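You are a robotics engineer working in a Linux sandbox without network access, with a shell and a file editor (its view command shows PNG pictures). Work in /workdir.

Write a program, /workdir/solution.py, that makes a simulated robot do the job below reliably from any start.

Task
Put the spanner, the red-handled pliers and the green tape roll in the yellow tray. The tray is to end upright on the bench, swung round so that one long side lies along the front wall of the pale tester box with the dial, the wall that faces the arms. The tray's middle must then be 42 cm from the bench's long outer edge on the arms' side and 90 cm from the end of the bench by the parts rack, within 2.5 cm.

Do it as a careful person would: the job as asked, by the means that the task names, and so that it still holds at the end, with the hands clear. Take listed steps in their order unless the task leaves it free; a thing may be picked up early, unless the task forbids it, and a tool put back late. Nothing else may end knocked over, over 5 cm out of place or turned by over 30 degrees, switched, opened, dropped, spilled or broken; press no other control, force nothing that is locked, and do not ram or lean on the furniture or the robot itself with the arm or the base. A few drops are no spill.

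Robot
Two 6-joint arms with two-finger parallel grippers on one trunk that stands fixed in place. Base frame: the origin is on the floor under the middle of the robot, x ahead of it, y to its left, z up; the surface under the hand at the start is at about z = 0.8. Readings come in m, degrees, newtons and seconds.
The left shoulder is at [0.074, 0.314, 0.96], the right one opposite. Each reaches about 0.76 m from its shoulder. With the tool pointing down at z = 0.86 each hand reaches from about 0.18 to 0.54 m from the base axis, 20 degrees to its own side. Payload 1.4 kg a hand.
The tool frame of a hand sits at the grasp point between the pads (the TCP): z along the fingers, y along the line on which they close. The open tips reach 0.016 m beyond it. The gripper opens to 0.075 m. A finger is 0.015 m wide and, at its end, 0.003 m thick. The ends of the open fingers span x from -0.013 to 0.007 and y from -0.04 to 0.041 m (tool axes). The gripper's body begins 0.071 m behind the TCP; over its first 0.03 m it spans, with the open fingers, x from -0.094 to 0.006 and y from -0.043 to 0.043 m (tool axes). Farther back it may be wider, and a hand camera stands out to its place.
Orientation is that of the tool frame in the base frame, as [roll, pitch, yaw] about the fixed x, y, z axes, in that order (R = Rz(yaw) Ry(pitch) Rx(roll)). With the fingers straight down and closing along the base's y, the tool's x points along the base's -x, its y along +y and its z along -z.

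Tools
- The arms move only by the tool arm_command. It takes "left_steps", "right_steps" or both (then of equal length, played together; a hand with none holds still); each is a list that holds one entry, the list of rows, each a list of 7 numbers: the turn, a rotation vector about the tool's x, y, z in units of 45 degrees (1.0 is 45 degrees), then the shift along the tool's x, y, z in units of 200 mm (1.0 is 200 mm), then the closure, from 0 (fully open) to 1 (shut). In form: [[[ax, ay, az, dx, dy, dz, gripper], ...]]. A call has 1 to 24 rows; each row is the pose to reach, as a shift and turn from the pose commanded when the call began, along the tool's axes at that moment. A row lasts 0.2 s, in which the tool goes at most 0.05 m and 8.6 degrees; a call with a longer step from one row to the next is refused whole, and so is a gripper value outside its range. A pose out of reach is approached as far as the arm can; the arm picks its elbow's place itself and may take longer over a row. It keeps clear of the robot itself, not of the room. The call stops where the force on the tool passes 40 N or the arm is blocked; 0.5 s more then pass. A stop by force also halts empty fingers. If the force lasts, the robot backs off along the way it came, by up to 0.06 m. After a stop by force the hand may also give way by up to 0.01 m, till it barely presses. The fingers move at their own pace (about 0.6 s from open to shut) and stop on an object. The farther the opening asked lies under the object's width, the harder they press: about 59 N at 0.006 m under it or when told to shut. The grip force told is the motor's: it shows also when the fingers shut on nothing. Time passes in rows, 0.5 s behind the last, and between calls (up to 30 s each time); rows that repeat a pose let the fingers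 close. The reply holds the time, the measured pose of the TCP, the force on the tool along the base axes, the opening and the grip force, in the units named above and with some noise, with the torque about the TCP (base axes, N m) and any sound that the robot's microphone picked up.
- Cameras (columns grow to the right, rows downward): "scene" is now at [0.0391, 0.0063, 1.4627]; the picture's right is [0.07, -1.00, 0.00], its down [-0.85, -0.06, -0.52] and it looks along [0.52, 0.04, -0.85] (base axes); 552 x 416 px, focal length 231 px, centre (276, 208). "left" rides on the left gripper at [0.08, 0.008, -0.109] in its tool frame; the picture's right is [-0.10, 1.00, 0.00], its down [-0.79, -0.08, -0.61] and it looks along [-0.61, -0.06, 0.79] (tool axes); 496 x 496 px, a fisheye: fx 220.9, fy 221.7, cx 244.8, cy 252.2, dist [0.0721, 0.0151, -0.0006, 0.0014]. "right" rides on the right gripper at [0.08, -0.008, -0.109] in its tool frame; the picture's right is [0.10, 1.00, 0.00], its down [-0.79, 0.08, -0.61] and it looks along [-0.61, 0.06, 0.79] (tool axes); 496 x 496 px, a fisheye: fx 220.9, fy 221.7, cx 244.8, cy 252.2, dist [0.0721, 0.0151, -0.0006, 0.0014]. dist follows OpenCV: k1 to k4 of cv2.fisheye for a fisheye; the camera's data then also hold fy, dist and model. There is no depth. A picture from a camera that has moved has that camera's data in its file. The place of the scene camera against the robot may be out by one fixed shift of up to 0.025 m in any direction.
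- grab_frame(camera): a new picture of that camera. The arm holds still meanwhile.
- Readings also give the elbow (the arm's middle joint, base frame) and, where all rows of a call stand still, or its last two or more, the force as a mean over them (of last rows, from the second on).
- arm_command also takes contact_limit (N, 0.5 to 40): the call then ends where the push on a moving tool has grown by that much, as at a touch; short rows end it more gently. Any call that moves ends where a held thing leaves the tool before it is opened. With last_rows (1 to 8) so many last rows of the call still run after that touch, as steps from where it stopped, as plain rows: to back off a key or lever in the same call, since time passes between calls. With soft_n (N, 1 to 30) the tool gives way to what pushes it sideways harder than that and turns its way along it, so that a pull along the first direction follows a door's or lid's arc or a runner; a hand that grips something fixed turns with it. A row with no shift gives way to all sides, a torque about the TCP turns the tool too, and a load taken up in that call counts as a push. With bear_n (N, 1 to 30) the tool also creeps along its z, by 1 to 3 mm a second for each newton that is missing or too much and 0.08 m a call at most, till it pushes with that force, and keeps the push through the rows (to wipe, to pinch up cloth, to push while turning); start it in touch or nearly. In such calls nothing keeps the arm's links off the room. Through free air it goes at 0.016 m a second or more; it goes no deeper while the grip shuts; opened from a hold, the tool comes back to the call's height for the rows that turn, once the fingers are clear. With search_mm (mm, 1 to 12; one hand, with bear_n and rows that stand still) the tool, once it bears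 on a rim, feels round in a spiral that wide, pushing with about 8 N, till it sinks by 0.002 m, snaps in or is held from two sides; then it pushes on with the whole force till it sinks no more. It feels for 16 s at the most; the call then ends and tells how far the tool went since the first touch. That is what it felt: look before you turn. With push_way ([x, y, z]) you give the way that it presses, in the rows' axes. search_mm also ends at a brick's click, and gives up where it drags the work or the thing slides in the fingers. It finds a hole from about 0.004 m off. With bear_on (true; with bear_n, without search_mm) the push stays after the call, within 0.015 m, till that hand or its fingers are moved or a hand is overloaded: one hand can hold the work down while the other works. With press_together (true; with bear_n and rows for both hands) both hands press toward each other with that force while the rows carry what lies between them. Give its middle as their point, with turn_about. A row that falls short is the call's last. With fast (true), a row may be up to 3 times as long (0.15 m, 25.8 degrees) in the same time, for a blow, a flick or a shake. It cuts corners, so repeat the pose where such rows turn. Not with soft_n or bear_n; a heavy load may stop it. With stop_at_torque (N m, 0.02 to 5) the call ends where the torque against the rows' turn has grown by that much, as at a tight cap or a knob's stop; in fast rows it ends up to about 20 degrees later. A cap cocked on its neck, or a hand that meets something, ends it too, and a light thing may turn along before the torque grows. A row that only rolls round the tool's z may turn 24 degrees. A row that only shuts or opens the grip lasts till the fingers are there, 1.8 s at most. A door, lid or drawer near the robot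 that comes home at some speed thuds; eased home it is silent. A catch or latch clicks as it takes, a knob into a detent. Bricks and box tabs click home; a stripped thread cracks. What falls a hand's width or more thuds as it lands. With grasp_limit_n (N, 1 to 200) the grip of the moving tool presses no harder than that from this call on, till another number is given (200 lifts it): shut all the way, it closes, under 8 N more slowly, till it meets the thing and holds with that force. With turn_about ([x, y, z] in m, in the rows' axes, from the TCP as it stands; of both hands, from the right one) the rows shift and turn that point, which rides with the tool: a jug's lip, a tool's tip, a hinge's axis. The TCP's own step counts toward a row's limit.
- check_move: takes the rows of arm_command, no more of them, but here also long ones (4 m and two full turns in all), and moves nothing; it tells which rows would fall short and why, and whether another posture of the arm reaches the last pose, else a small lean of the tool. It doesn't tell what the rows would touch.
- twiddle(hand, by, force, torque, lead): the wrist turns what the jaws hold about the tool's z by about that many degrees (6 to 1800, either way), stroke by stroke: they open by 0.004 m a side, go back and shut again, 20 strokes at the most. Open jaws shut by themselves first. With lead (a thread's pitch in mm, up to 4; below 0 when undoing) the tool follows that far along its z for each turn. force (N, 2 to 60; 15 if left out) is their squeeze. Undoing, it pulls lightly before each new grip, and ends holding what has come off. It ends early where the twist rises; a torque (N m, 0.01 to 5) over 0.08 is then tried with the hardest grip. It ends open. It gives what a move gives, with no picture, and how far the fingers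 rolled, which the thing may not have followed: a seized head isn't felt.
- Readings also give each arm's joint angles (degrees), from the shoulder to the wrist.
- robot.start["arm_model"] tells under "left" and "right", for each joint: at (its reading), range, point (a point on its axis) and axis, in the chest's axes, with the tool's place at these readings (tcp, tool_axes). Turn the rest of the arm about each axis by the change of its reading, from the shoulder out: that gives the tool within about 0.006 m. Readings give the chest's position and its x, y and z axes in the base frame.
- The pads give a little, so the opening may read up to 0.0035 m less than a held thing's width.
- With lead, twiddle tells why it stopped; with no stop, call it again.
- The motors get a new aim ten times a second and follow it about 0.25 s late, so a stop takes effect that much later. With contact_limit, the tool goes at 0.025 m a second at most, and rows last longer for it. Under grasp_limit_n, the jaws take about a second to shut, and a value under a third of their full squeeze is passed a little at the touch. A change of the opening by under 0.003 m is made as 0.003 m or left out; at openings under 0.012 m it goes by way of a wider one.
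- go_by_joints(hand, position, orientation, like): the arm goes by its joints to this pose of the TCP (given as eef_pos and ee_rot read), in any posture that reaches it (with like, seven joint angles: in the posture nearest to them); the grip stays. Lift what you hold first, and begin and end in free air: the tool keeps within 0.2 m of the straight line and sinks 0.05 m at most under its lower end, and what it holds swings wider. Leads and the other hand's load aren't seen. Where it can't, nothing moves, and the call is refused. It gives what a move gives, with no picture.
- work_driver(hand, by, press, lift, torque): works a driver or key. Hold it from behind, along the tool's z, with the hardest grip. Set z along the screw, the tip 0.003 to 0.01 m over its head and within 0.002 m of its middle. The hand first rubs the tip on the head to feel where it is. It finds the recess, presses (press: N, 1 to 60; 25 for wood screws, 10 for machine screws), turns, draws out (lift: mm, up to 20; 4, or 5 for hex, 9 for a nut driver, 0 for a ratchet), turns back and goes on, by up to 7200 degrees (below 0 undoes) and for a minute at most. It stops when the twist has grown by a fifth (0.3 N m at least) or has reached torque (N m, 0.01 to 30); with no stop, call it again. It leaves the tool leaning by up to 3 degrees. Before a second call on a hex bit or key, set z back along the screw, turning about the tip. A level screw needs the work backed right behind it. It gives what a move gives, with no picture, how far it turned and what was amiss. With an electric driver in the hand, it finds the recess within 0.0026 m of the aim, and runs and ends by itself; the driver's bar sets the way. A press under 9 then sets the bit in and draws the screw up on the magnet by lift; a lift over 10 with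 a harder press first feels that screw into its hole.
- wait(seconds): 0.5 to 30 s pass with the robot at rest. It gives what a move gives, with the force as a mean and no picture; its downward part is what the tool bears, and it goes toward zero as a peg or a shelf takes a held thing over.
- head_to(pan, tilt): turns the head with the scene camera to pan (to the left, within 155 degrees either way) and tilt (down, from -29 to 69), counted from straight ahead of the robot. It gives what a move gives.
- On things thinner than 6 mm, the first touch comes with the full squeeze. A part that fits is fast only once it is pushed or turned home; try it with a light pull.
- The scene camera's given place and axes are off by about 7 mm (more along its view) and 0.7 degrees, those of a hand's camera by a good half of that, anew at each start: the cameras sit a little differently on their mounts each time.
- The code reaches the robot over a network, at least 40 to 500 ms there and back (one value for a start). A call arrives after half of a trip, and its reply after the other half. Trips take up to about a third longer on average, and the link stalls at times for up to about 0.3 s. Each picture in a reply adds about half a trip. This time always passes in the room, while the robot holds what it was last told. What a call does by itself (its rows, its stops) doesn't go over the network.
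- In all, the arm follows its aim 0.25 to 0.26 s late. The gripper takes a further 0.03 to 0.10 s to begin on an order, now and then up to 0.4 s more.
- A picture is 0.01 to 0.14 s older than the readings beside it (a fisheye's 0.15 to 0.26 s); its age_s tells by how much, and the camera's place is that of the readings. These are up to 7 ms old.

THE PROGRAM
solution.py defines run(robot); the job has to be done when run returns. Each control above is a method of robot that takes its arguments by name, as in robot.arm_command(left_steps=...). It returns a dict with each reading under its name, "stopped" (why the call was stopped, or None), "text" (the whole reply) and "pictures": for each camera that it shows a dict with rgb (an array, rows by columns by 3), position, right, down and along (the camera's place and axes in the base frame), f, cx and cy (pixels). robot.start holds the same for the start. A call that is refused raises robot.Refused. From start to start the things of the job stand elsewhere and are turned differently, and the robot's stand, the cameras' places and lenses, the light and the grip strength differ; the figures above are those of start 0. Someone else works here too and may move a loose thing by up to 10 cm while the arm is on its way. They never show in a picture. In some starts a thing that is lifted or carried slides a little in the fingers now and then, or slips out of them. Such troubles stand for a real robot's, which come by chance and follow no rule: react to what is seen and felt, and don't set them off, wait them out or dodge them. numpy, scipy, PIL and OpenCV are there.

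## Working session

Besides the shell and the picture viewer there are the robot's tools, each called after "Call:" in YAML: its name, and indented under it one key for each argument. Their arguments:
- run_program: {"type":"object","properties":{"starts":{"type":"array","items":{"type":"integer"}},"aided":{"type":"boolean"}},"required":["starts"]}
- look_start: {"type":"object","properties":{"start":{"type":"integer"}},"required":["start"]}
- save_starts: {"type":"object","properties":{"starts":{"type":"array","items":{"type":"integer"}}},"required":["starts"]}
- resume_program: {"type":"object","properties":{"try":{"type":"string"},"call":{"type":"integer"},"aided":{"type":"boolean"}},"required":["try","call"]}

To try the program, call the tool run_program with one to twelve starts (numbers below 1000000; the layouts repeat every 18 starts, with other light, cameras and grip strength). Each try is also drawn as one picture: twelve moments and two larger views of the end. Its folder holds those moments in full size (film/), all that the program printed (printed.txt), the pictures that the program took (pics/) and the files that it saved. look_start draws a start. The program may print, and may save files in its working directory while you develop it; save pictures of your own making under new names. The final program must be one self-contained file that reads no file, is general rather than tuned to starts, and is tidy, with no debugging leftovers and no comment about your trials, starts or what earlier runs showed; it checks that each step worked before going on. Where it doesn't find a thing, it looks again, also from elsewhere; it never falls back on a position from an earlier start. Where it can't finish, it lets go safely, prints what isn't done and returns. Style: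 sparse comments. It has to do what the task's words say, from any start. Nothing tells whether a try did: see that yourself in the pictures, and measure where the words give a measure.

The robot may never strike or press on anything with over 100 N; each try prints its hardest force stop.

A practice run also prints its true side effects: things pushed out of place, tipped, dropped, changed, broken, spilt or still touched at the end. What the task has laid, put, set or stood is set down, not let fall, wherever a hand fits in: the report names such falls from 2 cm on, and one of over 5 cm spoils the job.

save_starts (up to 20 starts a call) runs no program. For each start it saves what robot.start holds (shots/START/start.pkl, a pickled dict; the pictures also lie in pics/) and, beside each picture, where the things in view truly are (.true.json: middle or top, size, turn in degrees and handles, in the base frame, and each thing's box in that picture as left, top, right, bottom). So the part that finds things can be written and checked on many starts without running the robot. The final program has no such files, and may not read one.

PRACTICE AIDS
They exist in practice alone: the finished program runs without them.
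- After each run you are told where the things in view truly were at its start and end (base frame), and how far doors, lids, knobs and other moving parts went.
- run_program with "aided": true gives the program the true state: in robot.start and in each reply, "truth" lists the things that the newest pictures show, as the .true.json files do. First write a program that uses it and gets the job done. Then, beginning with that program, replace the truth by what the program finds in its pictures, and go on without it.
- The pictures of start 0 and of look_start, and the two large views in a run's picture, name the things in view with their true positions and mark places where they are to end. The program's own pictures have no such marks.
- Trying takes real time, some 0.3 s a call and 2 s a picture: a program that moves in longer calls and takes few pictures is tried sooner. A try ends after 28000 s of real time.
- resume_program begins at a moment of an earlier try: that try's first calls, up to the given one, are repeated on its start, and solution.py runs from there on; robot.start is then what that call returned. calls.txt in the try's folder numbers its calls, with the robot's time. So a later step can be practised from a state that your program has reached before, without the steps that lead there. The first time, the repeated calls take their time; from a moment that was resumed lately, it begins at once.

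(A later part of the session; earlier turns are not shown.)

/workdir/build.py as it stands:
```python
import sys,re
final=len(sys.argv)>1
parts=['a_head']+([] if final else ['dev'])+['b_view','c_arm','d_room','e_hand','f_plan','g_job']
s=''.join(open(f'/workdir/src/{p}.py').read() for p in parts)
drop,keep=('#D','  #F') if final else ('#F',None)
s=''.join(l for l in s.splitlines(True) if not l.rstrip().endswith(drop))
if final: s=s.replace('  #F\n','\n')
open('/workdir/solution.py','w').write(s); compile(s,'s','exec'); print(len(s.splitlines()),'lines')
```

```bash
cd /workdir && cat src/d_room.py src/e_hand.py src/f_plan.py
```

```text
# ---------------------------------------------------------------- the bench and what stands on it

PLIERS_HEAD_CM2 = 20


def disc(radius):
    return cv2.getStructuringElement(cv2.MORPH_ELLIPSE, (2 * radius + 1, 2 * radius + 1))


def find_tray(view, about, extent, yaws, height=1e-5, tilt=1e-5):
    guess, score = view.search([TRAY], about, extent, yaws)
    foot, R, support = view.fit(TRAY, guess, 0.02, height, tilt)
    note("tray", guess=guess, score=score, foot=foot, R=R, support=support)  #D
    if support < 0.2:
        raise Trouble("the tray is not in sight")
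    return foot, R


class Bench:
    """Sets the scene camera right by the mat's borders and the tray's size, and measures where the tray is to go."""

    def __init__(self, picture):
        self.twist, self.shift = np.eye(3), np.zeros(3)
        view = View(picture)
        foot, R = find_tray(view, Place(0.55, 0.0), (0.25, 0.35), ALL_ROUND[:45], 0.05, 0.03)
        near, far, end = (unit(np.cross(*(line - view.eye))) for line in self.borders(view, foot))
        length = np.cross(near, far)
        up = unit(np.cross(length, np.cross(end, length)))
        self.twist = Rotation.from_rotvec(np.cross(up * np.sign(up[2]), UP)).as_matrix()
        foot, R = find_tray(self.corrected(picture), Place(*foot[:2]), (0.06, 0.06), [heading(R)], 0.05)
        self.shift[2] = BENCH_Z - foot[2]
        view = self.corrected(picture)
        near, _, end = self.borders(view, foot)
        edge = Place(*near[0, :2], np.arctan2(*(near[0] - near[1])[1::-1]) - np.pi / 2)
        self.corner = Place(*edge.to_base([0, edge.to_own(end)[:, 1].mean(), 0])[:2], edge.yaw)
        self.spot = np.array([GOAL_FROM_EDGE - EDGE_BEYOND_MAT, END_BEYOND_MAT - GOAL_FROM_END, 0])
        self.wall = 0.0
        with suppress(Trouble):
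            wall = self.corner.to_own(view.border(self.goal.foot[:2], edge.yaw, (0.07, 0.15), np.arange(-0.04, 0.12, 0.002)))
            gap = wall[:, 0].mean() - self.spot[0] - TRAY_RIM[1]
            if abs(gap) < 0.025:
                self.wall = np.arctan2(*(wall[1] - wall[0])[1::-1]) - np.pi / 2
                self.spot[0] += np.clip(gap - 0.008, -0.012, 0)

    def inland(self, points):
        """How far the points are inside the bench's near edge."""
        return self.corner.to_own(points)[..., 0] + EDGE_BEYOND_MAT

    @property
    def goal(self):
        return Place(*self.corner.to_base(self.spot)[:2], self.corner.yaw + self.wall - np.pi / 2)

    @property
    def swing(self):
        """The spot straight in front of the goal where the tray has room to turn."""
        return Place(*self.goal.to_base([0, -0.18, 0])[:2], self.goal.yaw)

    def move(self, shift):
        self.shift[:2] += shift
        self.corner = Place(*(self.corner.foot[:2] + shift), self.corner.yaw)

    @staticmethod
    def borders(view, tray):
        along = np.arange(-0.55, 0.55, 0.004)
        near = view.border((tray[0], tray[1] + 0.2), np.pi, (-0.1, 0.35), along)
        far = view.border((near[:, 0].mean(), tray[1] + 0.2), 0, (0.55, 1.0), along)
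        depth = (far - near)[:, 0].mean()
        end = view.border((near[:, 0].mean(), tray[1]), np.pi / 2, (0.55, 1.2), np.arange(0.03 - depth, -0.03, 0.003))
        return near, far, end

    def corrected(self, picture):
        view = View(picture)
        view.axes, view.eye = view.axes @ self.twist.T, view.eye + self.shift
        return view

    def view(self, picture):
        """A corrected view of the bench top alone, with the stripes of its rail evened out."""
        view = self.corrected(picture)
        x, y, _ = np.moveaxis(self.corner.to_own(view.ground()), -1, 0)
        view.clear *= (x > -EDGE_BEYOND_MAT - 0.03) & (x < 0.75) & (y < 0)
        row = np.clip((x + 0.2) / 0.001, 0, 215).astype(int)
        seen = (view.clear > 0) & (y < -0.15) & (y > -1.15)
        for colour in view.stripes:
            profile = ndimage.median(view.tint(colour)[1], np.where(seen, row, -1), np.arange(216))
            view.stripes[colour] = np.nan_to_num(np.float32(profile))[row]
        return view


def clutter(view, known, behind_tray, ground):
    """How high something unknown may stand on the ground points: up to where bare bench shows behind them."""
    seen = (view.clear > 0) & ~known
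    grey = cv2.GaussianBlur(view.tint("pale")[1], (0, 0), 0.8)
    colour = np.log(view.rgb + 20)
    colour -= colour.mean(2, keepdims=True)
    colour = np.linalg.norm(cv2.GaussianBlur(colour - np.median(colour[seen], 0), (0, 0), 1), axis=2)
    busy = (abs(grey - cv2.medianBlur(grey, 5)) > 0.04) | (colour > 0.2)
    bare = np.float32(seen & ~busy & (abs(grey) < 0.25))
    grey -= cv2.GaussianBlur(grey * bare, (0, 0), 25) / (cv2.GaussianBlur(bare, (0, 0), 25) + 1e-3)
    dark = ndimage.binary_opening(seen & (grey < -0.24), disc(1))
    lines = ndimage.binary_dilation(seen & (grey - cv2.medianBlur(grey, 5) > 0.025), disc(2))
    patches = ndimage.label(~lines)[0]
    size = np.bincount(patches.ravel())[patches]
    ringed = ndimage.binary_dilation((size > 120) & (size < 900) & ~known, disc(3))
    busy = ndimage.binary_opening(seen & (busy | (grey > 0.13) | dark), np.ones((2, 1)))
    busy = ndimage.binary_opening(ndimage.binary_closing(busy, disc(6)), disc(5))

    step, radii = 0.005, np.arange(0, 1.6, 0.005)
    fan = [*view.eye[:2], BENCH_Z] + radii[:, None, None] * turn(2, step * np.arange(-300, 301))[:, :, 0]
    at = view.pixels(fan)
    busy, dark, ringed, unseen = (sample(np.float32(mask), at) > 0.5 for mask in (busy, dark, ringed, behind_tray))
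    # Shiny housings mirror the bench, so what lies between a dark foot and the next clutter counts as clutter too.
    after_dark = ndimage.maximum_filter1d(dark, 41, 0, origin=20)
    busy |= after_dark & ndimage.binary_closing(busy | dark, np.ones((41, 1)))
    busy = ndimage.binary_opening(busy, np.ones((3, 5)))
    heights, end = np.zeros(busy.shape), np.zeros(busy.shape[1])
    for k in reversed(range(len(radii))):
        end = np.maximum(end * (busy[k] | unseen[k]), radii[k] * busy[k])
        heights[k] = (view.eye[2] - BENCH_Z) * (end > 0) * (1 - radii[k] / np.maximum(end, step))
    # What runs out of the picture may be of any height.
    outside = np.any(abs(at - view.centre) > view.centre - 12, -1)
    heights = np.where(np.logical_and.accumulate((busy | outside)[::-1])[::-1], 0.4, np.minimum(heights, 0.3))
    # Of a clear tub only the rim shows, and it stands nearer than it seems.
    heights = np.maximum(heights, 0.06 * ndimage.maximum_filter1d(ringed, 9, 0, origin=-4))
    x, y, _ = np.moveaxis(ground - view.eye, -1, 0)
    return ndimage.map_coordinates(heights, [np.hypot(x, y) / step, np.arctan2(y, x) / step + 300], order=0)


class Room:
    """What one scene picture tells: where the tray and the wanted things are, and what has to be kept clear of."""
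    LOW, CELL, SHAPE = np.array([0.1, -0.85, BENCH_Z]), 0.01, (90, 170, 40)

    def __init__(self, bench, picture, wanted):
        self.bench, self.view = bench, bench.view(picture)
        self.places, self.masks, self.pictured = {}, {}, set()
        foot, R = find_tray(self.view, Place(0.55, 0.0), (0.25, 0.35), ALL_ROUND[:45])
        self.tray = Place(*foot[:2], bench.goal.yaw + wrap(heading(R) - bench.goal.yaw, np.pi))
        self.behind_tray = self.view.covered(self.tray.to_base(TRAY_HULL), 2)
        self.cells = self.LOW + self.CELL * mesh(*map(np.arange, self.SHAPE))
        ground = self.cells[:, :, 0]
        self.beside_tray = np.any(abs(self.tray.to_own(ground)[..., :2]) > TRAY_RIM + 0.02, -1) & (bench.inland(ground) > -0.02)
        self.chart()
        for thing in reversed(wanted):
            hidden, least = self.known, 0.33
            if thing is SPANNER:
                seen = self.view.ground()
                tall = clutter(self.view, self.known, self.behind_tray, seen) > 0.03
                hidden, least = hidden | ndimage.binary_dilation(tall, disc(3)) | (bench.inland(seen) < 0.015), 0.45
            place, score = self.view.without(hidden).search(thing.outlines[::2], Place(0.46, 0.0), (0.24, 0.7), thing.yaws)
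            note("scene", name=thing.name, place=place, score=score)  #D
            if score > least:
                self.add(thing, place)
                self.pictured.add(thing)

    @property
    def known(self):
        return np.any([self.behind_tray, *self.masks.values()], 0)

    def add(self, thing, place):
        """Note a thing's place; what the picture shows of it does not count as clutter."""
        self.places[thing] = place
        if thing not in self.pictured:
            self.masks[thing] = self.view.covered(thing.hull(place), 0 if thing is SPANNER else 2)
            self.chart()

    def chart(self):
        heights = clutter(self.view, self.known, self.behind_tray, self.cells[:, :, 0]) * self.beside_tray
        solid = self.cells[..., 2] < BENCH_Z + heights[..., None] - 0.015
        self.distance = self.CELL * (ndimage.distance_transform_edt(~solid) - ndimage.distance_transform_edt(solid) - 0.5)

    def clearance(self, points, but=None):
        """How far the points are from the clutter, the tray's walls and the things on the bench."""
        gap = ndimage.map_coordinates(self.distance, np.moveaxis(points - self.LOW, -1, 0) / self.CELL, order=1, mode="nearest")
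        if but is not TRAY:
            gap = np.minimum(gap, tray_distance(self.tray.to_own(points)))
        for thing, place in self.places.items():
            if thing is not but:
                gap = np.minimum(gap, thing.distance(place, points) + 0.015)
        return gap


class Contents:
    """What a hand camera sees on the tray's floor: which things, told by their colours, and which spots are taken."""

    def __init__(self, view, foot, R):
        cells = plane(*(np.arange(-half, half, 0.002) for half in TRAY_FOOT), 0.012)
        points = foot + cells @ R.T
        at, at_rim = view.pixels(points), (view.onto(points, foot[2] + TRAY_HEIGHT) - foot) @ R
        seen = (sample(view.clear, at) > 0.99) & np.all(abs(at_rim[..., :2]) < TRAY_RIM - 0.005, -1)
        if seen.mean() < 0.5:
            raise Trouble("the tray's floor is not in sight")
        red, green = (seen & (sample(view.tint(colour)[1], at) > 0.3) for colour in ("red", "green"))
        saturation = sample(1 - view.rgb.min(2) / (view.rgb.max(2) + 1), at)
        steel = seen & (saturation < 0.72 * np.median(saturation[seen]))
        steel &= ~ndimage.binary_fill_holes(ndimage.binary_dilation(green, disc(3))) & ~ndimage.binary_dilation(red, disc(2))
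        cm2 = {thing: 0.04 * mask.sum() for thing, mask in ((SPANNER, steel), (PLIERS, red), (TAPE, green))}
        note("contents", seen=round(seen.mean(), 2), area=np.array(list(cm2.values())))  #D
        if cm2[PLIERS] > 7:
            cm2[SPANNER] -= PLIERS_HEAD_CM2
        self.things = {thing for thing, area in cm2.items() if area > 7}
        self.taken = KDTree(np.vstack([cells[steel | red | green][:, :2], [1, 1]]))


# ---------------------------------------------------------------- the hand's shape and camera

MIRROR = np.array([1, -1, 1])


def hand_spheres(opening, load=None):
    """Rows of (x, y, z, radius) in the tool frame that cover the hand and what it holds."""
    g = opening / 2
    half = np.array([(-0.003, g + 0.002, 0.012, 0.005), (0.0, g + 0.003, -0.008, 0.006), (-0.028, g + 0.003, -0.008, 0.006),
                     *[(x, g + 0.007, -0.03, 0.008) for x in (-0.002, -0.025, -0.048)],
                     *[(x, g + 0.011, -0.056, 0.013) for x in (-0.007, -0.03, -0.052, -0.075)],
                     *[(x, y, -0.085, 0.016) for x in (-0.01, -0.032, -0.056, -0.078) for y in (0.011, 0.033)]])
    middle = [(-0.044, 0, -0.12, 0.033), (-0.044, 0, -0.15, 0.033), (0.08, 0, -0.109, 0.018), (0.05, 0, -0.12, 0.012), (0.015, 0, -0.125, 0.012)]
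    return np.vstack([half, half * [*MIRROR, 1], middle] + ([] if load is None else [load]))


def finger_edges(opening):
    """Points on the fingers' outlines as their camera sees them, and outward normals."""
    z = np.linspace(0.015, -0.05, 14)
    inner = np.linspace([0.002, 0, 0.014], [-0.04, -0.002, -0.04], 14)
    outer = np.c_[np.interp(-z, [-0.016, 0], [0.004, 0.006]), np.interp(-z, [-0.016, 0.015, 0.05], [0.002, 0.007, 0.022]), z]
    points = np.vstack([inner, outer]) + [0, opening / 2, 0]
    normals = np.outer(np.repeat([-1, 1], 14), [0, 1, 0])
    return np.vstack([points, points * MIRROR]), np.vstack([normals, normals * MIRROR])


def without_hand(view, p, R, opening):
    finger = np.vstack([finger_edges(opening)[0][:28], mesh([0.006, -0.02], opening / 2 + np.array([0, 0.026]), [-0.075]).reshape(-1, 3)])
    body = mesh([-0.094, -0.02, 0.008], np.linspace(-0.048, 0.048, 5), [-0.062, -0.1, -0.19]).reshape(-1, 3)
    return view.without(np.any([view.covered(p + part @ R.T, 4) for part in (finger, finger * MIRROR, body)], 0))


class HandCamera:
    """Learns from the fingers in its pictures how the camera really sits."""
    SHIFTS = mesh(*[np.linspace(-0.01, 0.01, 21)] * 3).reshape(-1, 3)

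    def __init__(self):
        self.evidence = -500 * np.sum(self.SHIFTS**2, 1)

    def view(self, picture, p, R, opening):
        view = View(picture)
        if opening > 0.03:
            points, normals = finger_edges(opening)
            grey = np.log(view.rgb.max(2) + 8)
            outside, inside = (sample(grey, view.pixels(p + (points + side * normals - self.SHIFTS[:, None]) @ R.T))
                               for side in (0.0012, -0.0012))
            self.evidence = self.evidence + np.tanh((outside - inside) / 0.15).mean(1)
        view.eye = view.eye + R @ self.SHIFTS[np.argmax(self.evidence)]
        return without_hand(view, p, R, opening)


# ---------------------------------------------------------------- planning

PAD = np.array([-0.002, 0.0, 0.010])
DRAW = 0.08


@dataclass
class Pose:
    hand: str
    p: np.ndarray
    R: np.ndarray
    cost: float = 0.0

    def carried(self, old, new):
        """The same pose relative to a thing that has gone from old to new."""
        return Pose(self.hand, new.to_base(old.to_own(self.p)), turn(2, new.yaw - old.yaw) @ self.R, self.cost)


def lack(value, wanted):
    return (np.maximum(wanted - value, 0) / 0.01)**2


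def crowding(gap):
    return lack(gap, 0.03) + 4 * lack(gap, 0.02)


def apply(R, points):
    return points @ np.swapaxes(R, -1, -2)


def room_round(room, hand, p, R, spheres, but=None):
    """The least gap that hand and forearm leave at each pose."""
    joints = links(hand, inverse(hand, p, R)[0])[0]
    arm = between(np.eye(4)[1:], 9) @ joints
    points = np.concatenate([p[..., None, :] + apply(R, spheres[:, :3]), arm], -2)
    return np.min(room.clearance(points, but) - np.r_[spheres[:, 3], np.full(9, 0.04)], -1)


def best_from_above(room, hand, p, R, cost, spheres, but=None):
    """Of these poses, the one that is easiest to reach and to come straight down to."""
    cost = cost + sum(lack(inverse(hand, p + rise * UP, R)[1], 0.02) for rise in (0, 0.03))
    keep = np.argsort(cost)[:2500]
    p, R = p[keep], R[keep]
    gap = np.min([room_round(room, hand, p + rise * UP, R, spheres, but) for rise in (0, 0.025, 0.05, 0.08)], 0)
    cost = cost[keep] + crowding(gap)
    k = np.argmin(cost)
    return Pose(hand, p[k], R[k], cost[k])


def load_of(thing, place, grasp):
    return np.c_[(place.to_base(thing.centres()) - grasp.p) @ grasp.R, np.minimum(thing.discs[:, 1], 0.03)]


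def plan_grasp(room, thing, place, contents, failed):
    """The grasp that suits both the thing's place and its place in the tray, unlike those that have failed there."""
    turns = rad(np.arange(0, 360, 15 if thing is TAPE else 180))
    rolls = rad([0] if thing is SPANNER else [0, 7, -7, 14, -14])  # a raised finger passes over so flat a thing
    yaw, roll, rank = mesh(place.yaw + turns, rolls, np.arange(len(thing.spots))).reshape(-1, 3).T
    along = np.take(thing.spots, rank.astype(int))
    if place.spread:
        # Handles that lie open fit between the fingers only near their hinge.
        along = np.maximum(along, np.interp(place.spread, rad([0, 24]), [-0.03, 0.017]))
    spots = place.to_base(np.outer(along, [1, 0, 0]))
    tips = mesh([0.005, -0.013], np.array([-0.5, 0.5]) * thing.width, [TIP]).reshape(-1, 3)
    options = []
    for hand, pitch in itertools.product(SIDE, rad([-10, 0, 8, 16, 24, 32, 40])):
        R = grip_axes(yaw, pitch, roll)
        p = spots - R @ PAD
        p[:, 2] = place.z - apply(R, tips)[..., 2].min(1)
        cost = 2 * abs(pitch) + (pitch / rad(34))**4 + 1.7 * (roll / rad(7))**2 + 0.6 * rank
        cost += 0.5 * abs(inverse(hand, p, R)[0][:, 5]) + 30 * max(-SIDE[hand] * place.y, 0)
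        for old in failed:
            unlike = (Rotation.from_matrix(old.R.T @ R).magnitude() / rad(20))**2 + np.sum((p - old.p)**2, 1) / 0.05**2
            cost += 12 * np.exp(-unlike)
        options.append(best_from_above(room, hand, p, R, cost, hand_spheres(thing.opening), thing))
    options = [grasp for grasp in options if grasp.cost < min(other.cost for other in options) + 15]
    return min(options, key=lambda grasp: grasp.cost + plan_release(room, thing, place, grasp, contents).cost)


def plan_draw(room, thing, place):
    """Where to set the shut fingers behind a hemmed-in thing, and the pull that draws it into the open."""
    spheres, centres, options = hand_spheres(0), place.to_base(thing.centres()), []
    for hand, way in itertools.product(SIDE, rad(np.arange(0, 360, 20))):
        k, yaw, pitch = mesh(np.arange(len(thing.discs)), way + rad(np.arange(120, 241, 30)), rad([16, 28, 40])).reshape(-1, 3).T
        pull, R = turn(2, way)[:, 0], grip_axes(yaw, pitch)
        tips = (centres - np.outer(thing.radii(place) + 0.012, pull))[k.astype(int)]
        p = tips - thing.height / 2 * UP - TIP * R[..., 2]
        after = centres + DRAW * pull + 0.03 * UP
        cost = np.mean(lack(room.clearance(after, thing), 0.1)) + lack(room.bench.inland(after).min(), 0.06)
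        cost += 50 * lack(thing.distance(place, tips), 0.01) + crowding(room_round(room, hand, p + DRAW * pull, R, spheres, thing))
        options.append((best_from_above(room, hand, p, R, cost, spheres, thing), DRAW * pull))
    return min(options, key=lambda option: option[0].cost)


def plan_release(room, thing, place, grasp, contents, blocked=()):
    """Where in the tray to lay a thing taken from place, away from the poses that were blocked."""
    x, y, yaw, lean = mesh(np.arange(-0.08, 0.081, 0.01), np.arange(-0.05, 0.051, 0.0125), rad(np.arange(0, 360, 10)),
                           rad([0, 7, 14, 22])).reshape(-1, 4).T
    discs = np.stack([x, y], 1)[:, None] + thing.discs[:, :1] * np.stack([np.cos(yaw), np.sin(yaw)], 1)[:, None]
    margin = np.min(TRAY_FOOT - abs(discs) - thing.discs[:, 1:], (1, 2))
    overlap = contents.taken.query(discs)[0] < thing.discs[:, 1] + 0.004
    cost = lack(margin, 0.025) + 3 * np.mean(overlap, 1) + (lean / rad(9))**2 * (0.4 if thing is TAPE else 1)
    x, y, yaw, lean, cost = (column[margin > 0.008] for column in (x, y, yaw, lean, cost))
    middle = room.tray.to_base(np.c_[x, y, np.full(len(x), TRAY_FLOOR)])
    out = np.arctan2(*(middle - shoulder(grasp.hand)).T[1::-1])
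    change = turn(2, out) @ turn(1, -lean) @ turn(2, room.tray.yaw + yaw - place.yaw - out)
    p = middle + change @ (grasp.p - place.foot)
    cost += sum(8 * np.exp(-np.sum((p - old.p)**2, 1) / 0.035**2) for old in blocked)
    spheres = hand_spheres(thing.width + 0.015, load_of(thing, place, grasp))
    return best_from_above(room, grasp.hand, p, change @ grasp.R, cost, spheres, thing)


def plan_route(room, hand, start, goal, spheres, loaded, but):
    """Joint angles to pass on a short way that keeps clear of everything, and keeps a load low over the bench."""
    def stops(q):
        p, R = forward(hand, q)
        spots = [np.array([*(p[:2] - back * turn(2, q[0])[:2, 0]), z]) for back in (0, 0.06) for z in (0.96, 1.0, 1.06, 1.14)]
        return [q, *(lean_to_reach(hand, spot, R) for spot in spots), folded(hand, np.degrees(q[0]) * SIDE[hand])]

    def cost(vias):
        p, R = forward(hand, between(vias, 37))
        steps = np.linalg.norm(np.diff(p + R @ WRIST_IN_TOOL, axis=0), axis=1) + np.linalg.norm(np.diff(p, axis=0), axis=1)
        lowest = np.min(apply(R, spheres[:, :3])[..., 2] + p[:, 2:], 1) - BENCH_Z
        gap = np.minimum(room_round(room, hand, p, R, spheres, but), lowest)
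        risk = lack(gap, 0.045) + loaded * (0.1 * lack(room.bench.inland(p), 0.1) + 0.02 * lack(BENCH_Z + 0.15, p[:, 2]))
        return np.sum(steps * (1 + risk[1:] + risk[:-1]))

    return min(([start, a, b, goal] for a in stops(start) for b in stops(goal)), key=cost)[1:]


def plan_shift(room, thing, grasp):
    """A place for the tray that is in easy reach and leaves this grasp room; None if the tray may stay."""
    spheres, swing = hand_spheres(thing.opening), room.bench.swing
    hand = grasp.p + spheres[:, :3] @ grasp.R.T + np.array([0, 0.025, 0.05])[:, None, None] * UP
    walls = np.vstack([TRAY.points, TRAY.points + 0.95 * TRAY.drop])

    def hindrance(tray):
        return crowding(np.min(tray_distance(tray.to_own(hand)) - spheres[:, 3]) - 0.005) + (tray.gap(swing) / 0.05)**2

    def cost(tray):
        passing = room.clearance(np.array([room.tray.toward(tray, share).to_base(walls) for share in (0.4, 0.7, 1)]), TRAY)
        return hindrance(tray) + np.mean(crowding(passing.min(1))) + ((tray.yaw - room.tray.yaw) / rad(30))**2

    offsets = mesh(np.arange(-0.06, 0.081, 0.02), np.arange(-0.06, 0.061, 0.015), rad([-30, -15, 0, 15, 30])).reshape(-1, 3)
    best = min((Place(swing.x + x, swing.y + y, swing.yaw + yaw) for x, y, yaw in offsets), key=cost)
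    note("shift", now_cost=round(hindrance(room.tray), 1), best_cost=round(cost(best), 1), then=round(hindrance(best), 1), best=best)  #D
    return best if cost(best) < hindrance(room.tray) - 7 else None


def plan_slide(tray, bench):
    """The tray's way: to the swing spot, round, and up to the wall."""
    goal, swing = bench.goal, bench.swing
    off = goal.to_own(tray.foot)
    if abs(off[0]) < 0.03 and abs(wrap(tray.yaw - goal.yaw)) < rad(8):
        return [Place(*goal.to_base([0, min(off[1], -0.02), 0])[:2], goal.yaw), goal]
    return [Place(swing.x, swing.y, tray.yaw), swing, goal]


def plan_wall_grip(room, way):
    """A pinch on the right end wall of the tray that the right hand can keep all the way."""
    along, pitch = mesh(np.arange(-0.06, 0.041, 0.01), rad(np.arange(20, 51, 5))).reshape(-1, 2).T
    slope = np.arctan2(TRAY_RIM[0] - TRAY_FOOT[0], TRAY_HEIGHT)
    height = TRAY_HEIGHT - 0.024
    p = np.c_[np.full(len(along), TRAY_FOOT[0] + height * np.tan(slope) - 0.0015), along, np.full(len(along), height)]
    R = grip_axes(np.pi / 2, pitch, slope)
    cost = lack(TRAY_RIM[1] + along - 0.024 * np.tan(pitch), 0.04)
    cost += sum(lack(inverse("right", stop.to_base(p), turn(2, stop.yaw) @ R)[1], 0.03) for stop in way)
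    return best_from_above(room, "right", room.tray.to_base(p), turn(2, room.tray.yaw) @ R, cost, hand_spheres(OPEN)[-5:])
```

```bash
cd /workdir && cat src/g_job.py src/dev.py
```

```text
# ---------------------------------------------------------------- the job

HEAD_POSES = (12, 52), (17, 48), (8, 55), (22, 52)
PARKED = {"left": folded("left", 70), "right": folded("right", 50)}
LOOKOUTS = ("left", 0.13, 0.27), ("left", 0.13, 0.5), ("left", 0.26, 0.38), ("right", 0.18, -0.16)  # hand, inland, y
TRIES = 8
HIGHEST_PILE = 0.04
HEMMED_IN = 14  # the cost of a grasp that has too little room


def match(view, thing, about, extent, yaws):
    """The best fit of the thing's outline in a hand camera's view: its place, its score and the share borne out."""
    rough, _ = view.search(thing.outlines[::2], Place(*view.onto(about.foot, BENCH_Z)[:2]), (extent, extent), yaws)
    guess, score = max((view.search(thing.outlines, Place(*view.onto(rough.foot, z)[:2], z=z), (0.02, 0.02), rough.yaw + rad([-3, 0, 3]))
                        for z in BENCH_Z + np.arange(-0.008, 0.017, 0.004)), key=lambda found: found[1])
    outline = next(outline for outline in thing.outlines if outline.spread == guess.spread)
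    foot, R, support = view.fit(outline, guess, 0.005, 0.004, 0.03)
    note("sight", name=thing.name, foot=foot, R=R, score=score, support=support, extent=extent, eye=view.eye, spread=guess.spread)  #D
    return Place(*foot[:2], about.yaw if thing is TAPE else heading(R), foot[2], guess.spread), score, support


def locate(view, thing, about, extent):
    """The thing's place in a hand camera's view, or None; it is sought first just where it is expected."""
    if thing is SPANNER:
        view = view.without(ndimage.binary_dilation(view.tint("red")[1] > 0.3, disc(3)))
    place, score, support = match(view, thing, about, 0.025, about.yaw + rad(np.arange(-12, 13, 2)))
    if support < 0.75:
        other = match(view, thing, about, extent, thing.yaws)
        if sum(other[1:]) > score + support + 0.15:
            place, score, support = other
    # Less of the outline will do for a clear colour, or just where the thing is expected.
    likely = (score > 0.65 and thing is not SPANNER) or (score > 0.45 and place.gap(about) < 0.03)
    return place if score > 0.4 and support > (0.38 if likely else 0.6) else None


class Job:
    def __init__(self, robot):
        self.robot, self.arms = robot, Arms(robot)
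        self.cameras = {hand: HandCamera() for hand in SIDE}
        self.bench = self.room = self.contents = None
        self.held = None  # (thing, where it lay, grasp)
        self.wanted, self.refuted, self.failed, self.drawn = list(THINGS), set(), [], Counter()
        self.tray_placed = False

    # ---- looking

    def picture(self, camera):
        reply = self.robot.grab_frame(camera=camera)
        note("shot", cam=camera, pic=reply["pictures"][camera], now=self.arms.now, truth=reply.get("truth"))  #D
        return reply["pictures"][camera]

    def hand_view(self, hand):
        self.arms.now = self.robot.wait(seconds=0.5)
        return self.cameras[hand].view(self.picture(hand), *self.arms.pose(hand), self.arms.width(hand))

    def overlook(self, hand, spot):
        out = unit((spot.foot - shoulder(hand)) * [1, 1, 0])
        q = np.array([lean_to_reach(hand, spot.foot - 0.04 * out + height * UP, grip_axes(np.arctan2(out[1], out[0])))
                      for height in (0.2, 0.25, 0.3)])
        gap = room_round(self.room, hand, *forward(hand, q), hand_spheres(OPEN))
        self.go(hand, q[np.argmax(np.minimum(gap, 0.03))])
        return self.hand_view(hand)

    def survey(self):
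        self.tray_placed = False
        self.park()
        self.room = Room(self.bench, self.picture("scene"), self.wanted)
        self.tray_placed = self.tray_error(self.bench.goal) < 0.012

    def track_tray(self):
        """Bring the tray's place up to date while an arm hides part of it; returns how far it has gone."""
        old = self.room.tray
        view = self.bench.corrected(self.picture("scene"))
        for hand in SIDE:
            view = without_hand(view, *self.arms.pose(hand), self.arms.width(hand))
        foot, R = find_tray(view, old, (0.2, 0.2), old.yaw + rad(np.arange(-40, 41, 4)))
        self.room.tray = Place(*foot[:2], old.yaw + wrap(heading(R) - old.yaw, np.pi))
        return self.tray_error(old)

    def read_tray(self, view):
        """Note what lies in the tray; returns the tray's pose as that hand camera sees it."""
        tray = self.room.tray
        foot, R = find_tray(view, tray, (0.06, 0.06), tray.yaw + rad(np.arange(-8, 9, 2)), 0.012, 0.05)
        self.contents = Contents(view, foot, R)
        return foot, R

    def tick_off(self, hand):
        self.read_tray(self.overlook(hand, self.room.tray))
        self.wanted = [thing for thing in self.wanted if thing not in self.contents.things]

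    def calibrate(self, pan, tilt):
        """Level the scene camera by the bench, and shift it till it sees the tray where a hand camera does."""
        self.arms.now = self.robot.head_to(pan=pan, tilt=tilt)
        self.bench = Bench(self.picture("scene"))
        self.survey()
        for _ in range(4):
            tray = self.room.tray
            view, p = self.overlook("left", tray), self.arms.pose("left")[0]
            self.park()
            if self.track_tray() < 0.008:
                foot, R = self.read_tray(view)
                seen = p + Rotation.from_rotvec(np.cross(R[:, 2], UP)).apply(foot - p)
                note("align", shift=seen - tray.foot, raw=foot - tray.foot)  #D
                self.bench.move((seen - tray.foot)[:2])
                return
        raise Trouble("the tray does not stay still")

    def find(self, thing):
        """Where the scene picture shows the thing; failing that, where a look round with the hands does."""
        place = self.room.places.pop(thing, None)
        if place and thing not in self.refuted:
            return place
        self.refuted.discard(thing)
        for hand, inland, y in LOOKOUTS:
            spot = Place(inland - self.bench.inland([0, y, BENCH_Z]), y)
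            view = self.overlook(hand, spot)
            view.clear *= self.bench.inland(view.ground()) > 0
            place = locate(view.without(view.covered(self.room.tray.to_base(TRAY_HULL), 2)), thing, spot, 0.26)
            if place:
                return replace(place, z=BENCH_Z)
        raise Trouble(f"no sight of the {thing.name}")

    def sight(self, grasp, thing, expected):
        place = locate(self.hand_view(grasp.hand), thing, expected, 0.14)
        if not place:
            self.refuted.add(thing)
            self.give_up(grasp, f"the hand camera does not show the {thing.name}")
        return place

    # ---- moving

    def fold_up(self):
        """Draw both arms in from their starting poses, the right one by way of the open middle of the bench."""
        goals = {}
        for hand, side in SIDE.items():
            p, R = self.arms.pose(hand)
            up = lean_to_reach(hand, p + 0.08 * UP, R)
            outward = -30 if hand == "right" else np.degrees(up[0])
            goals[hand] = [up, np.r_[rad(outward * side), up[1:]], folded(hand, outward), PARKED[hand]]
        self.check(self.arms.swing(goals))

    @staticmethod
    def check(stopped):
        if stopped:
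            raise Trouble(f"a move was stopped: {stopped}")

    def go(self, hand, q, but=None):
        """Take a hand to these joint angles, with the other one parked."""
        for other in SIDE.keys() - {hand}:
            self.park_hand(other)
        self.route(hand, q, but)

    def route(self, hand, q, but=None):
        spheres = hand_spheres(self.arms.width(hand), load_of(*self.held) if self.held else None)
        self.check(self.arms.swing({hand: plan_route(self.room, hand, self.arms.joints(hand), q, spheres, bool(self.held), but)}))

    def travel(self, pose, height, but=None):
        self.go(pose.hand, lean_to_reach(pose.hand, pose.p + height * UP, pose.R), but)

    def straight(self, hand, p, R, **options):
        return self.arms.line(hand, *forward(hand, lean_to_reach(hand, p, R)), **options)

    def rise(self, hand, height=0.14):
        """Straight up, and again if the soft joints leave the hand short of that height over the bench."""
        top = np.array([*self.arms.pose(hand)[0][:2], BENCH_Z + height])
        for _ in range(3):
            p, R = self.arms.pose(hand)
            if p[2] < top[2] - 0.012:
                self.check(self.straight(hand, top, R, step=0.02))

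    def lower(self, pose, touch):
        """Creep down to the pose, or with touch till the hand bears on something; returns how far over the pose it is."""
        hand = pose.hand
        for _ in range(12):
            p, R = self.arms.pose(hand)
            over = p[2] - pose.p[2]
            if over < (-0.03 if touch else 0.02):
                break
            count = int(np.clip((over - (0 if touch else 0.008)) / CREEP, 4, 14))
            if over > 0.012:
                aim, axes = forward(hand, lean_to_reach(hand, pose.p + max(over - count * CREEP, 0) * UP, pose.R))
                stopped = self.arms.creep(hand, count, (aim - p) * [1, 1, 0], axes)
            else:
                stopped = self.arms.creep(hand, count, np.zeros(3), R)
            if stopped or p[2] - self.arms.pose(hand)[0][2] < 0.003:
                return self.arms.pose(hand)[0][2] - pose.p[2]
        if not touch:
            self.check(self.straight(hand, pose.p, pose.R, step=0.008))
        return self.arms.pose(hand)[0][2] - pose.p[2]

    def park_hand(self, hand):
        if abs(self.arms.joints(hand) - PARKED[hand]).max() > rad(12):
            self.rise(hand, 0.13)
            self.route(hand, PARKED[hand])

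    def park(self):
        for hand in SIDE:
            self.park_hand(hand)

    # ---- loading

    def holds(self, hand, thing):
        return 0.5 * thing.width < self.arms.width(hand) < thing.width + 0.012

    def approach(self, thing, place):
        for may_shift in (True, True, False):
            self.room.add(thing, place)
            grasp = plan_grasp(self.room, thing, place, self.contents, self.failed)
            note("grasp", name=thing.name, grasp=vars(grasp))  #D
            aside = may_shift and plan_shift(self.room, thing, grasp)
            if not aside:
                break
            self.slide_tray(aside)
            self.survey()
        self.arms.grip(grasp.hand, thing.opening)
        self.travel(grasp, 0.11, thing)
        return grasp

    def aim(self, thing):
        """Bring the open fingers close over the thing, looking on the way; returns its place and the grasp."""
        place = self.find(thing)
        grasp = self.approach(thing, place)
        for _ in range(8):
            seen = self.sight(grasp, thing, place)
            if thing is SPANNER:
                place = replace(place, yaw=seen.yaw - wrap(seen.yaw - place.yaw, np.pi))
            if seen.gap(place) > 0.025 or abs(wrap(seen.yaw - place.yaw)) > rad(14) or seen.spread > place.spread + rad(6):
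                self.rise(grasp.hand, 0.12)
                self.track_tray()
                place, grasp = seen, self.approach(thing, seen)
                continue
            place, grasp = seen, grasp.carried(place, seen)
            if grasp.cost > HEMMED_IN and self.drawn[thing] < 3:
                self.draw_out(thing, place)
                raise Trouble(f"the {thing.name} first had to be drawn into the open")
            p = self.arms.pose(grasp.hand)[0]
            if p[2] - grasp.p[2] < thing.hover + 0.02 and np.hypot(*(grasp.p - p)[:2]) < 0.005:
                break
            if self.lower(Pose(grasp.hand, grasp.p + thing.hover * UP, grasp.R), touch=False) > 0.02:
                self.give_up(grasp, f"something is in the way of the {thing.name}")
        return place, grasp

    def draw_out(self, thing, place):
        self.drawn[thing] += 1
        hook, pull = plan_draw(self.room, thing, place)
        note("draw", grasp=vars(hook), pull=pull)  #D
        self.arms.grip(hook.hand, 0)
        self.travel(hook, 0.11, thing)
        seen = locate(self.hand_view(hook.hand), thing, place, 0.04)
        hook.p += (seen or place).foot - place.foot
        if self.lower(hook, touch=True) < 0.02:
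            self.check(self.arms.creep(hook.hand, 14, pull, hook.R))
        self.rise(hook.hand)

    def give_up(self, grasp, reason):
        self.failed.append(grasp)
        raise Trouble(reason)

    def pick(self, thing):
        """Take the thing up; returns how much too high the hand's place read when it stood on the bench."""
        place, grasp = self.aim(thing)
        hand = grasp.hand
        if self.lower(grasp, touch=True) + min(place.z - BENCH_Z, 0) > 0.01:
            self.give_up(grasp, f"the fingers did not get down beside the {thing.name}")
        seen, _, support = match(self.hand_view(hand), thing, place, 0.12, thing.yaws)
        if support > 0.85 and seen.gap(place) > 0.03:
            self.give_up(grasp, f"the {thing.name} did not stay between the fingers")
        self.arms.grip(hand, 0)
        if not self.holds(hand, thing):
            self.give_up(grasp, f"the fingers missed the {thing.name}")
        p, R = self.arms.pose(hand)
        height = grasp.p[2] - place.z + BENCH_Z
        self.held = thing, Place(place.x, place.y, place.yaw), Pose(hand, np.array([*p[:2], height]), R)
        self.rise(hand)
        return p[2] - height

    def put(self, misreading):
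        thing, place, grasp = self.held
        blocked = []
        for _ in range(5):
            release = plan_release(self.room, thing, place, grasp, self.contents, blocked)
            note("release", name=thing.name, grasp=vars(release))  #D
            self.travel(release, 0.13, thing)
            self.check(self.straight(grasp.hand, release.p + 0.12 * UP, release.R))
            if self.track_tray() > 0.008:
                continue
            down = self.holds(grasp.hand, thing) and self.lower(release, touch=True) - misreading < HIGHEST_PILE
            if not self.holds(grasp.hand, thing):
                raise Trouble(f"the fingers lost the {thing.name}")
            if down and self.track_tray() < 0.02:
                self.let_go()
                return
            blocked.append(release)
            self.rise(grasp.hand)
        self.give_up(grasp, f"the {thing.name} would not go down into the tray")

    def let_go(self):
        hand, self.held = self.held[2].hand, None
        self.arms.grip(hand, self.arms.width(hand) + 0.016)
        self.rise(hand)

    def load(self, thing, again):
        if again:
            self.tick_off("left")
        if thing in self.wanted:
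            misreading = self.pick(thing)
            hand = self.held[2].hand
            self.put(misreading)
            self.tick_off(hand)
        if thing in self.wanted:
            raise Trouble(f"no sight of the {thing.name} in the tray")

    # ---- the tray

    def tray_error(self, target):
        return self.room.tray.gap(target) + 0.15 * abs(wrap(self.room.tray.yaw - target.yaw))

    def slide_tray(self, aside=None):
        """Pinch the tray's wall and slide the tray to its goal, or aside."""
        hand = "right"
        self.arms.grip(hand, 0.06)
        for _ in range(4):
            way = [aside] if aside else plan_slide(self.room.tray, self.bench)
            grip = plan_wall_grip(self.room, way)
            note("wallgrip", grasp=vars(grip))  #D
            self.travel(grip, 0.08)
            self.check(self.straight(hand, grip.p + 0.065 * UP, grip.R))
            if self.track_tray() < 0.008:
                break
        else:
            raise Trouble("the tray does not stay still")
        if self.lower(grip, touch=False) > 0.015 or not 0.001 < self.arms.grip(hand, 0) < 0.009:
            raise Trouble("the fingers missed the tray's wall")
        self.track_tray()
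        for target in way:
            for _ in range(8):
                tray = self.room.tray
                if self.tray_error(target) < (0.005 if target is way[-1] else 0.012):
                    break
                share = min(1, 0.07 / self.tray_error(target), 0.7 if target is way[-1] and tray.gap(target) > 0.02 else 1)
                step = tray.toward(target, share)
                aim = Pose(hand, *self.arms.pose(hand)).carried(tray, step)
                self.check(self.arms.line(hand, aim.p, aim.R, step=0.008))
                self.track_tray()
                note("slide", step=vars(step), tray=vars(self.room.tray))  #D
                if self.tray_error(step) > 0.045:
                    raise Trouble("the tray does not follow the hand")
        self.free_hands()

    # ---- all of it

    def free_hands(self):
        """Lay back what a hand still holds, and get the hands open and off the bench."""
        if self.held and self.holds(self.held[2].hand, self.held[0]):
            thing, _, grasp = self.held
            with suppress(Trouble):
                self.rise(grasp.hand)
                self.travel(grasp, 0.11, thing)
            with suppress(Trouble):
                self.lower(grasp, touch=True)
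                self.let_go()
        self.held = None
        for hand in SIDE:
            with suppress(Trouble):
                if self.arms.closure[hand] == 1:
                    self.arms.grip(hand, self.arms.width(hand) + 0.03)
                self.rise(hand)

    def attempt(self, step, *args):
        try:
            step(*args)
        except Trouble as trouble:
            print(f"Setback: {trouble}.")
            note("trouble", text=str(trouble))  #D
            self.free_hands()
            return False
        return True

    def work(self):
        if not any(self.attempt(self.fold_up) for _ in range(3)):
            return
        if not any(self.attempt(self.calibrate, *head) for head in HEAD_POSES):
            return
        tries = Counter()
        while any(self.attempt(self.survey) for _ in range(3)):
            thing = min((thing for thing in self.wanted if tries[thing] < TRIES), key=lambda thing: tries[thing] // 2, default=None)
            if thing:
                self.attempt(self.load, thing, tries[thing] > 0)
            elif not self.tray_placed and tries["tray"] < TRIES:
                self.attempt(self.slide_tray)
            else:
                return
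            tries[thing or "tray"] += 1


def run(robot):
    job = Job(robot)
    try:  #D
        job.work()  #D
    finally:  #D
        dump()  #D
    job.work()  #F
    for thing in job.wanted:
        print(f"Not done: putting the {thing.name} in the tray.")
    if not job.tray_placed:
        print("Not done: setting the tray along the tester box.")
import pickle, time
LOG = []
def note(tag, **k):
    if 'now' in k:
        k['now'] = {a: b for a, b in k['now'].items() if a not in ('pictures', 'arm_model')}
    k = {a: dict(vars(b)) if type(b).__name__ == 'Place' else b for a, b in k.items()}
    LOG.append(dict(tag=tag, **k))
def dump():
    pickle.dump(LOG, open('log.pkl', 'wb'))
```

```bash
cd /workdir && rm -rf src_ctx6 && cp -r src src_ctx6 && python3 build.py && ls runs | tail -20
```

```text
1317 lines
026_start91
027_start102
027_start80
027_start81
027_start91
028_start105
028_start107
028_start108
028_start109
028_start110
028_start111
028_start113
028_start114
028_start116
028_start117
028_start118
028_start120
029_start111
030_start111
031_start111
```

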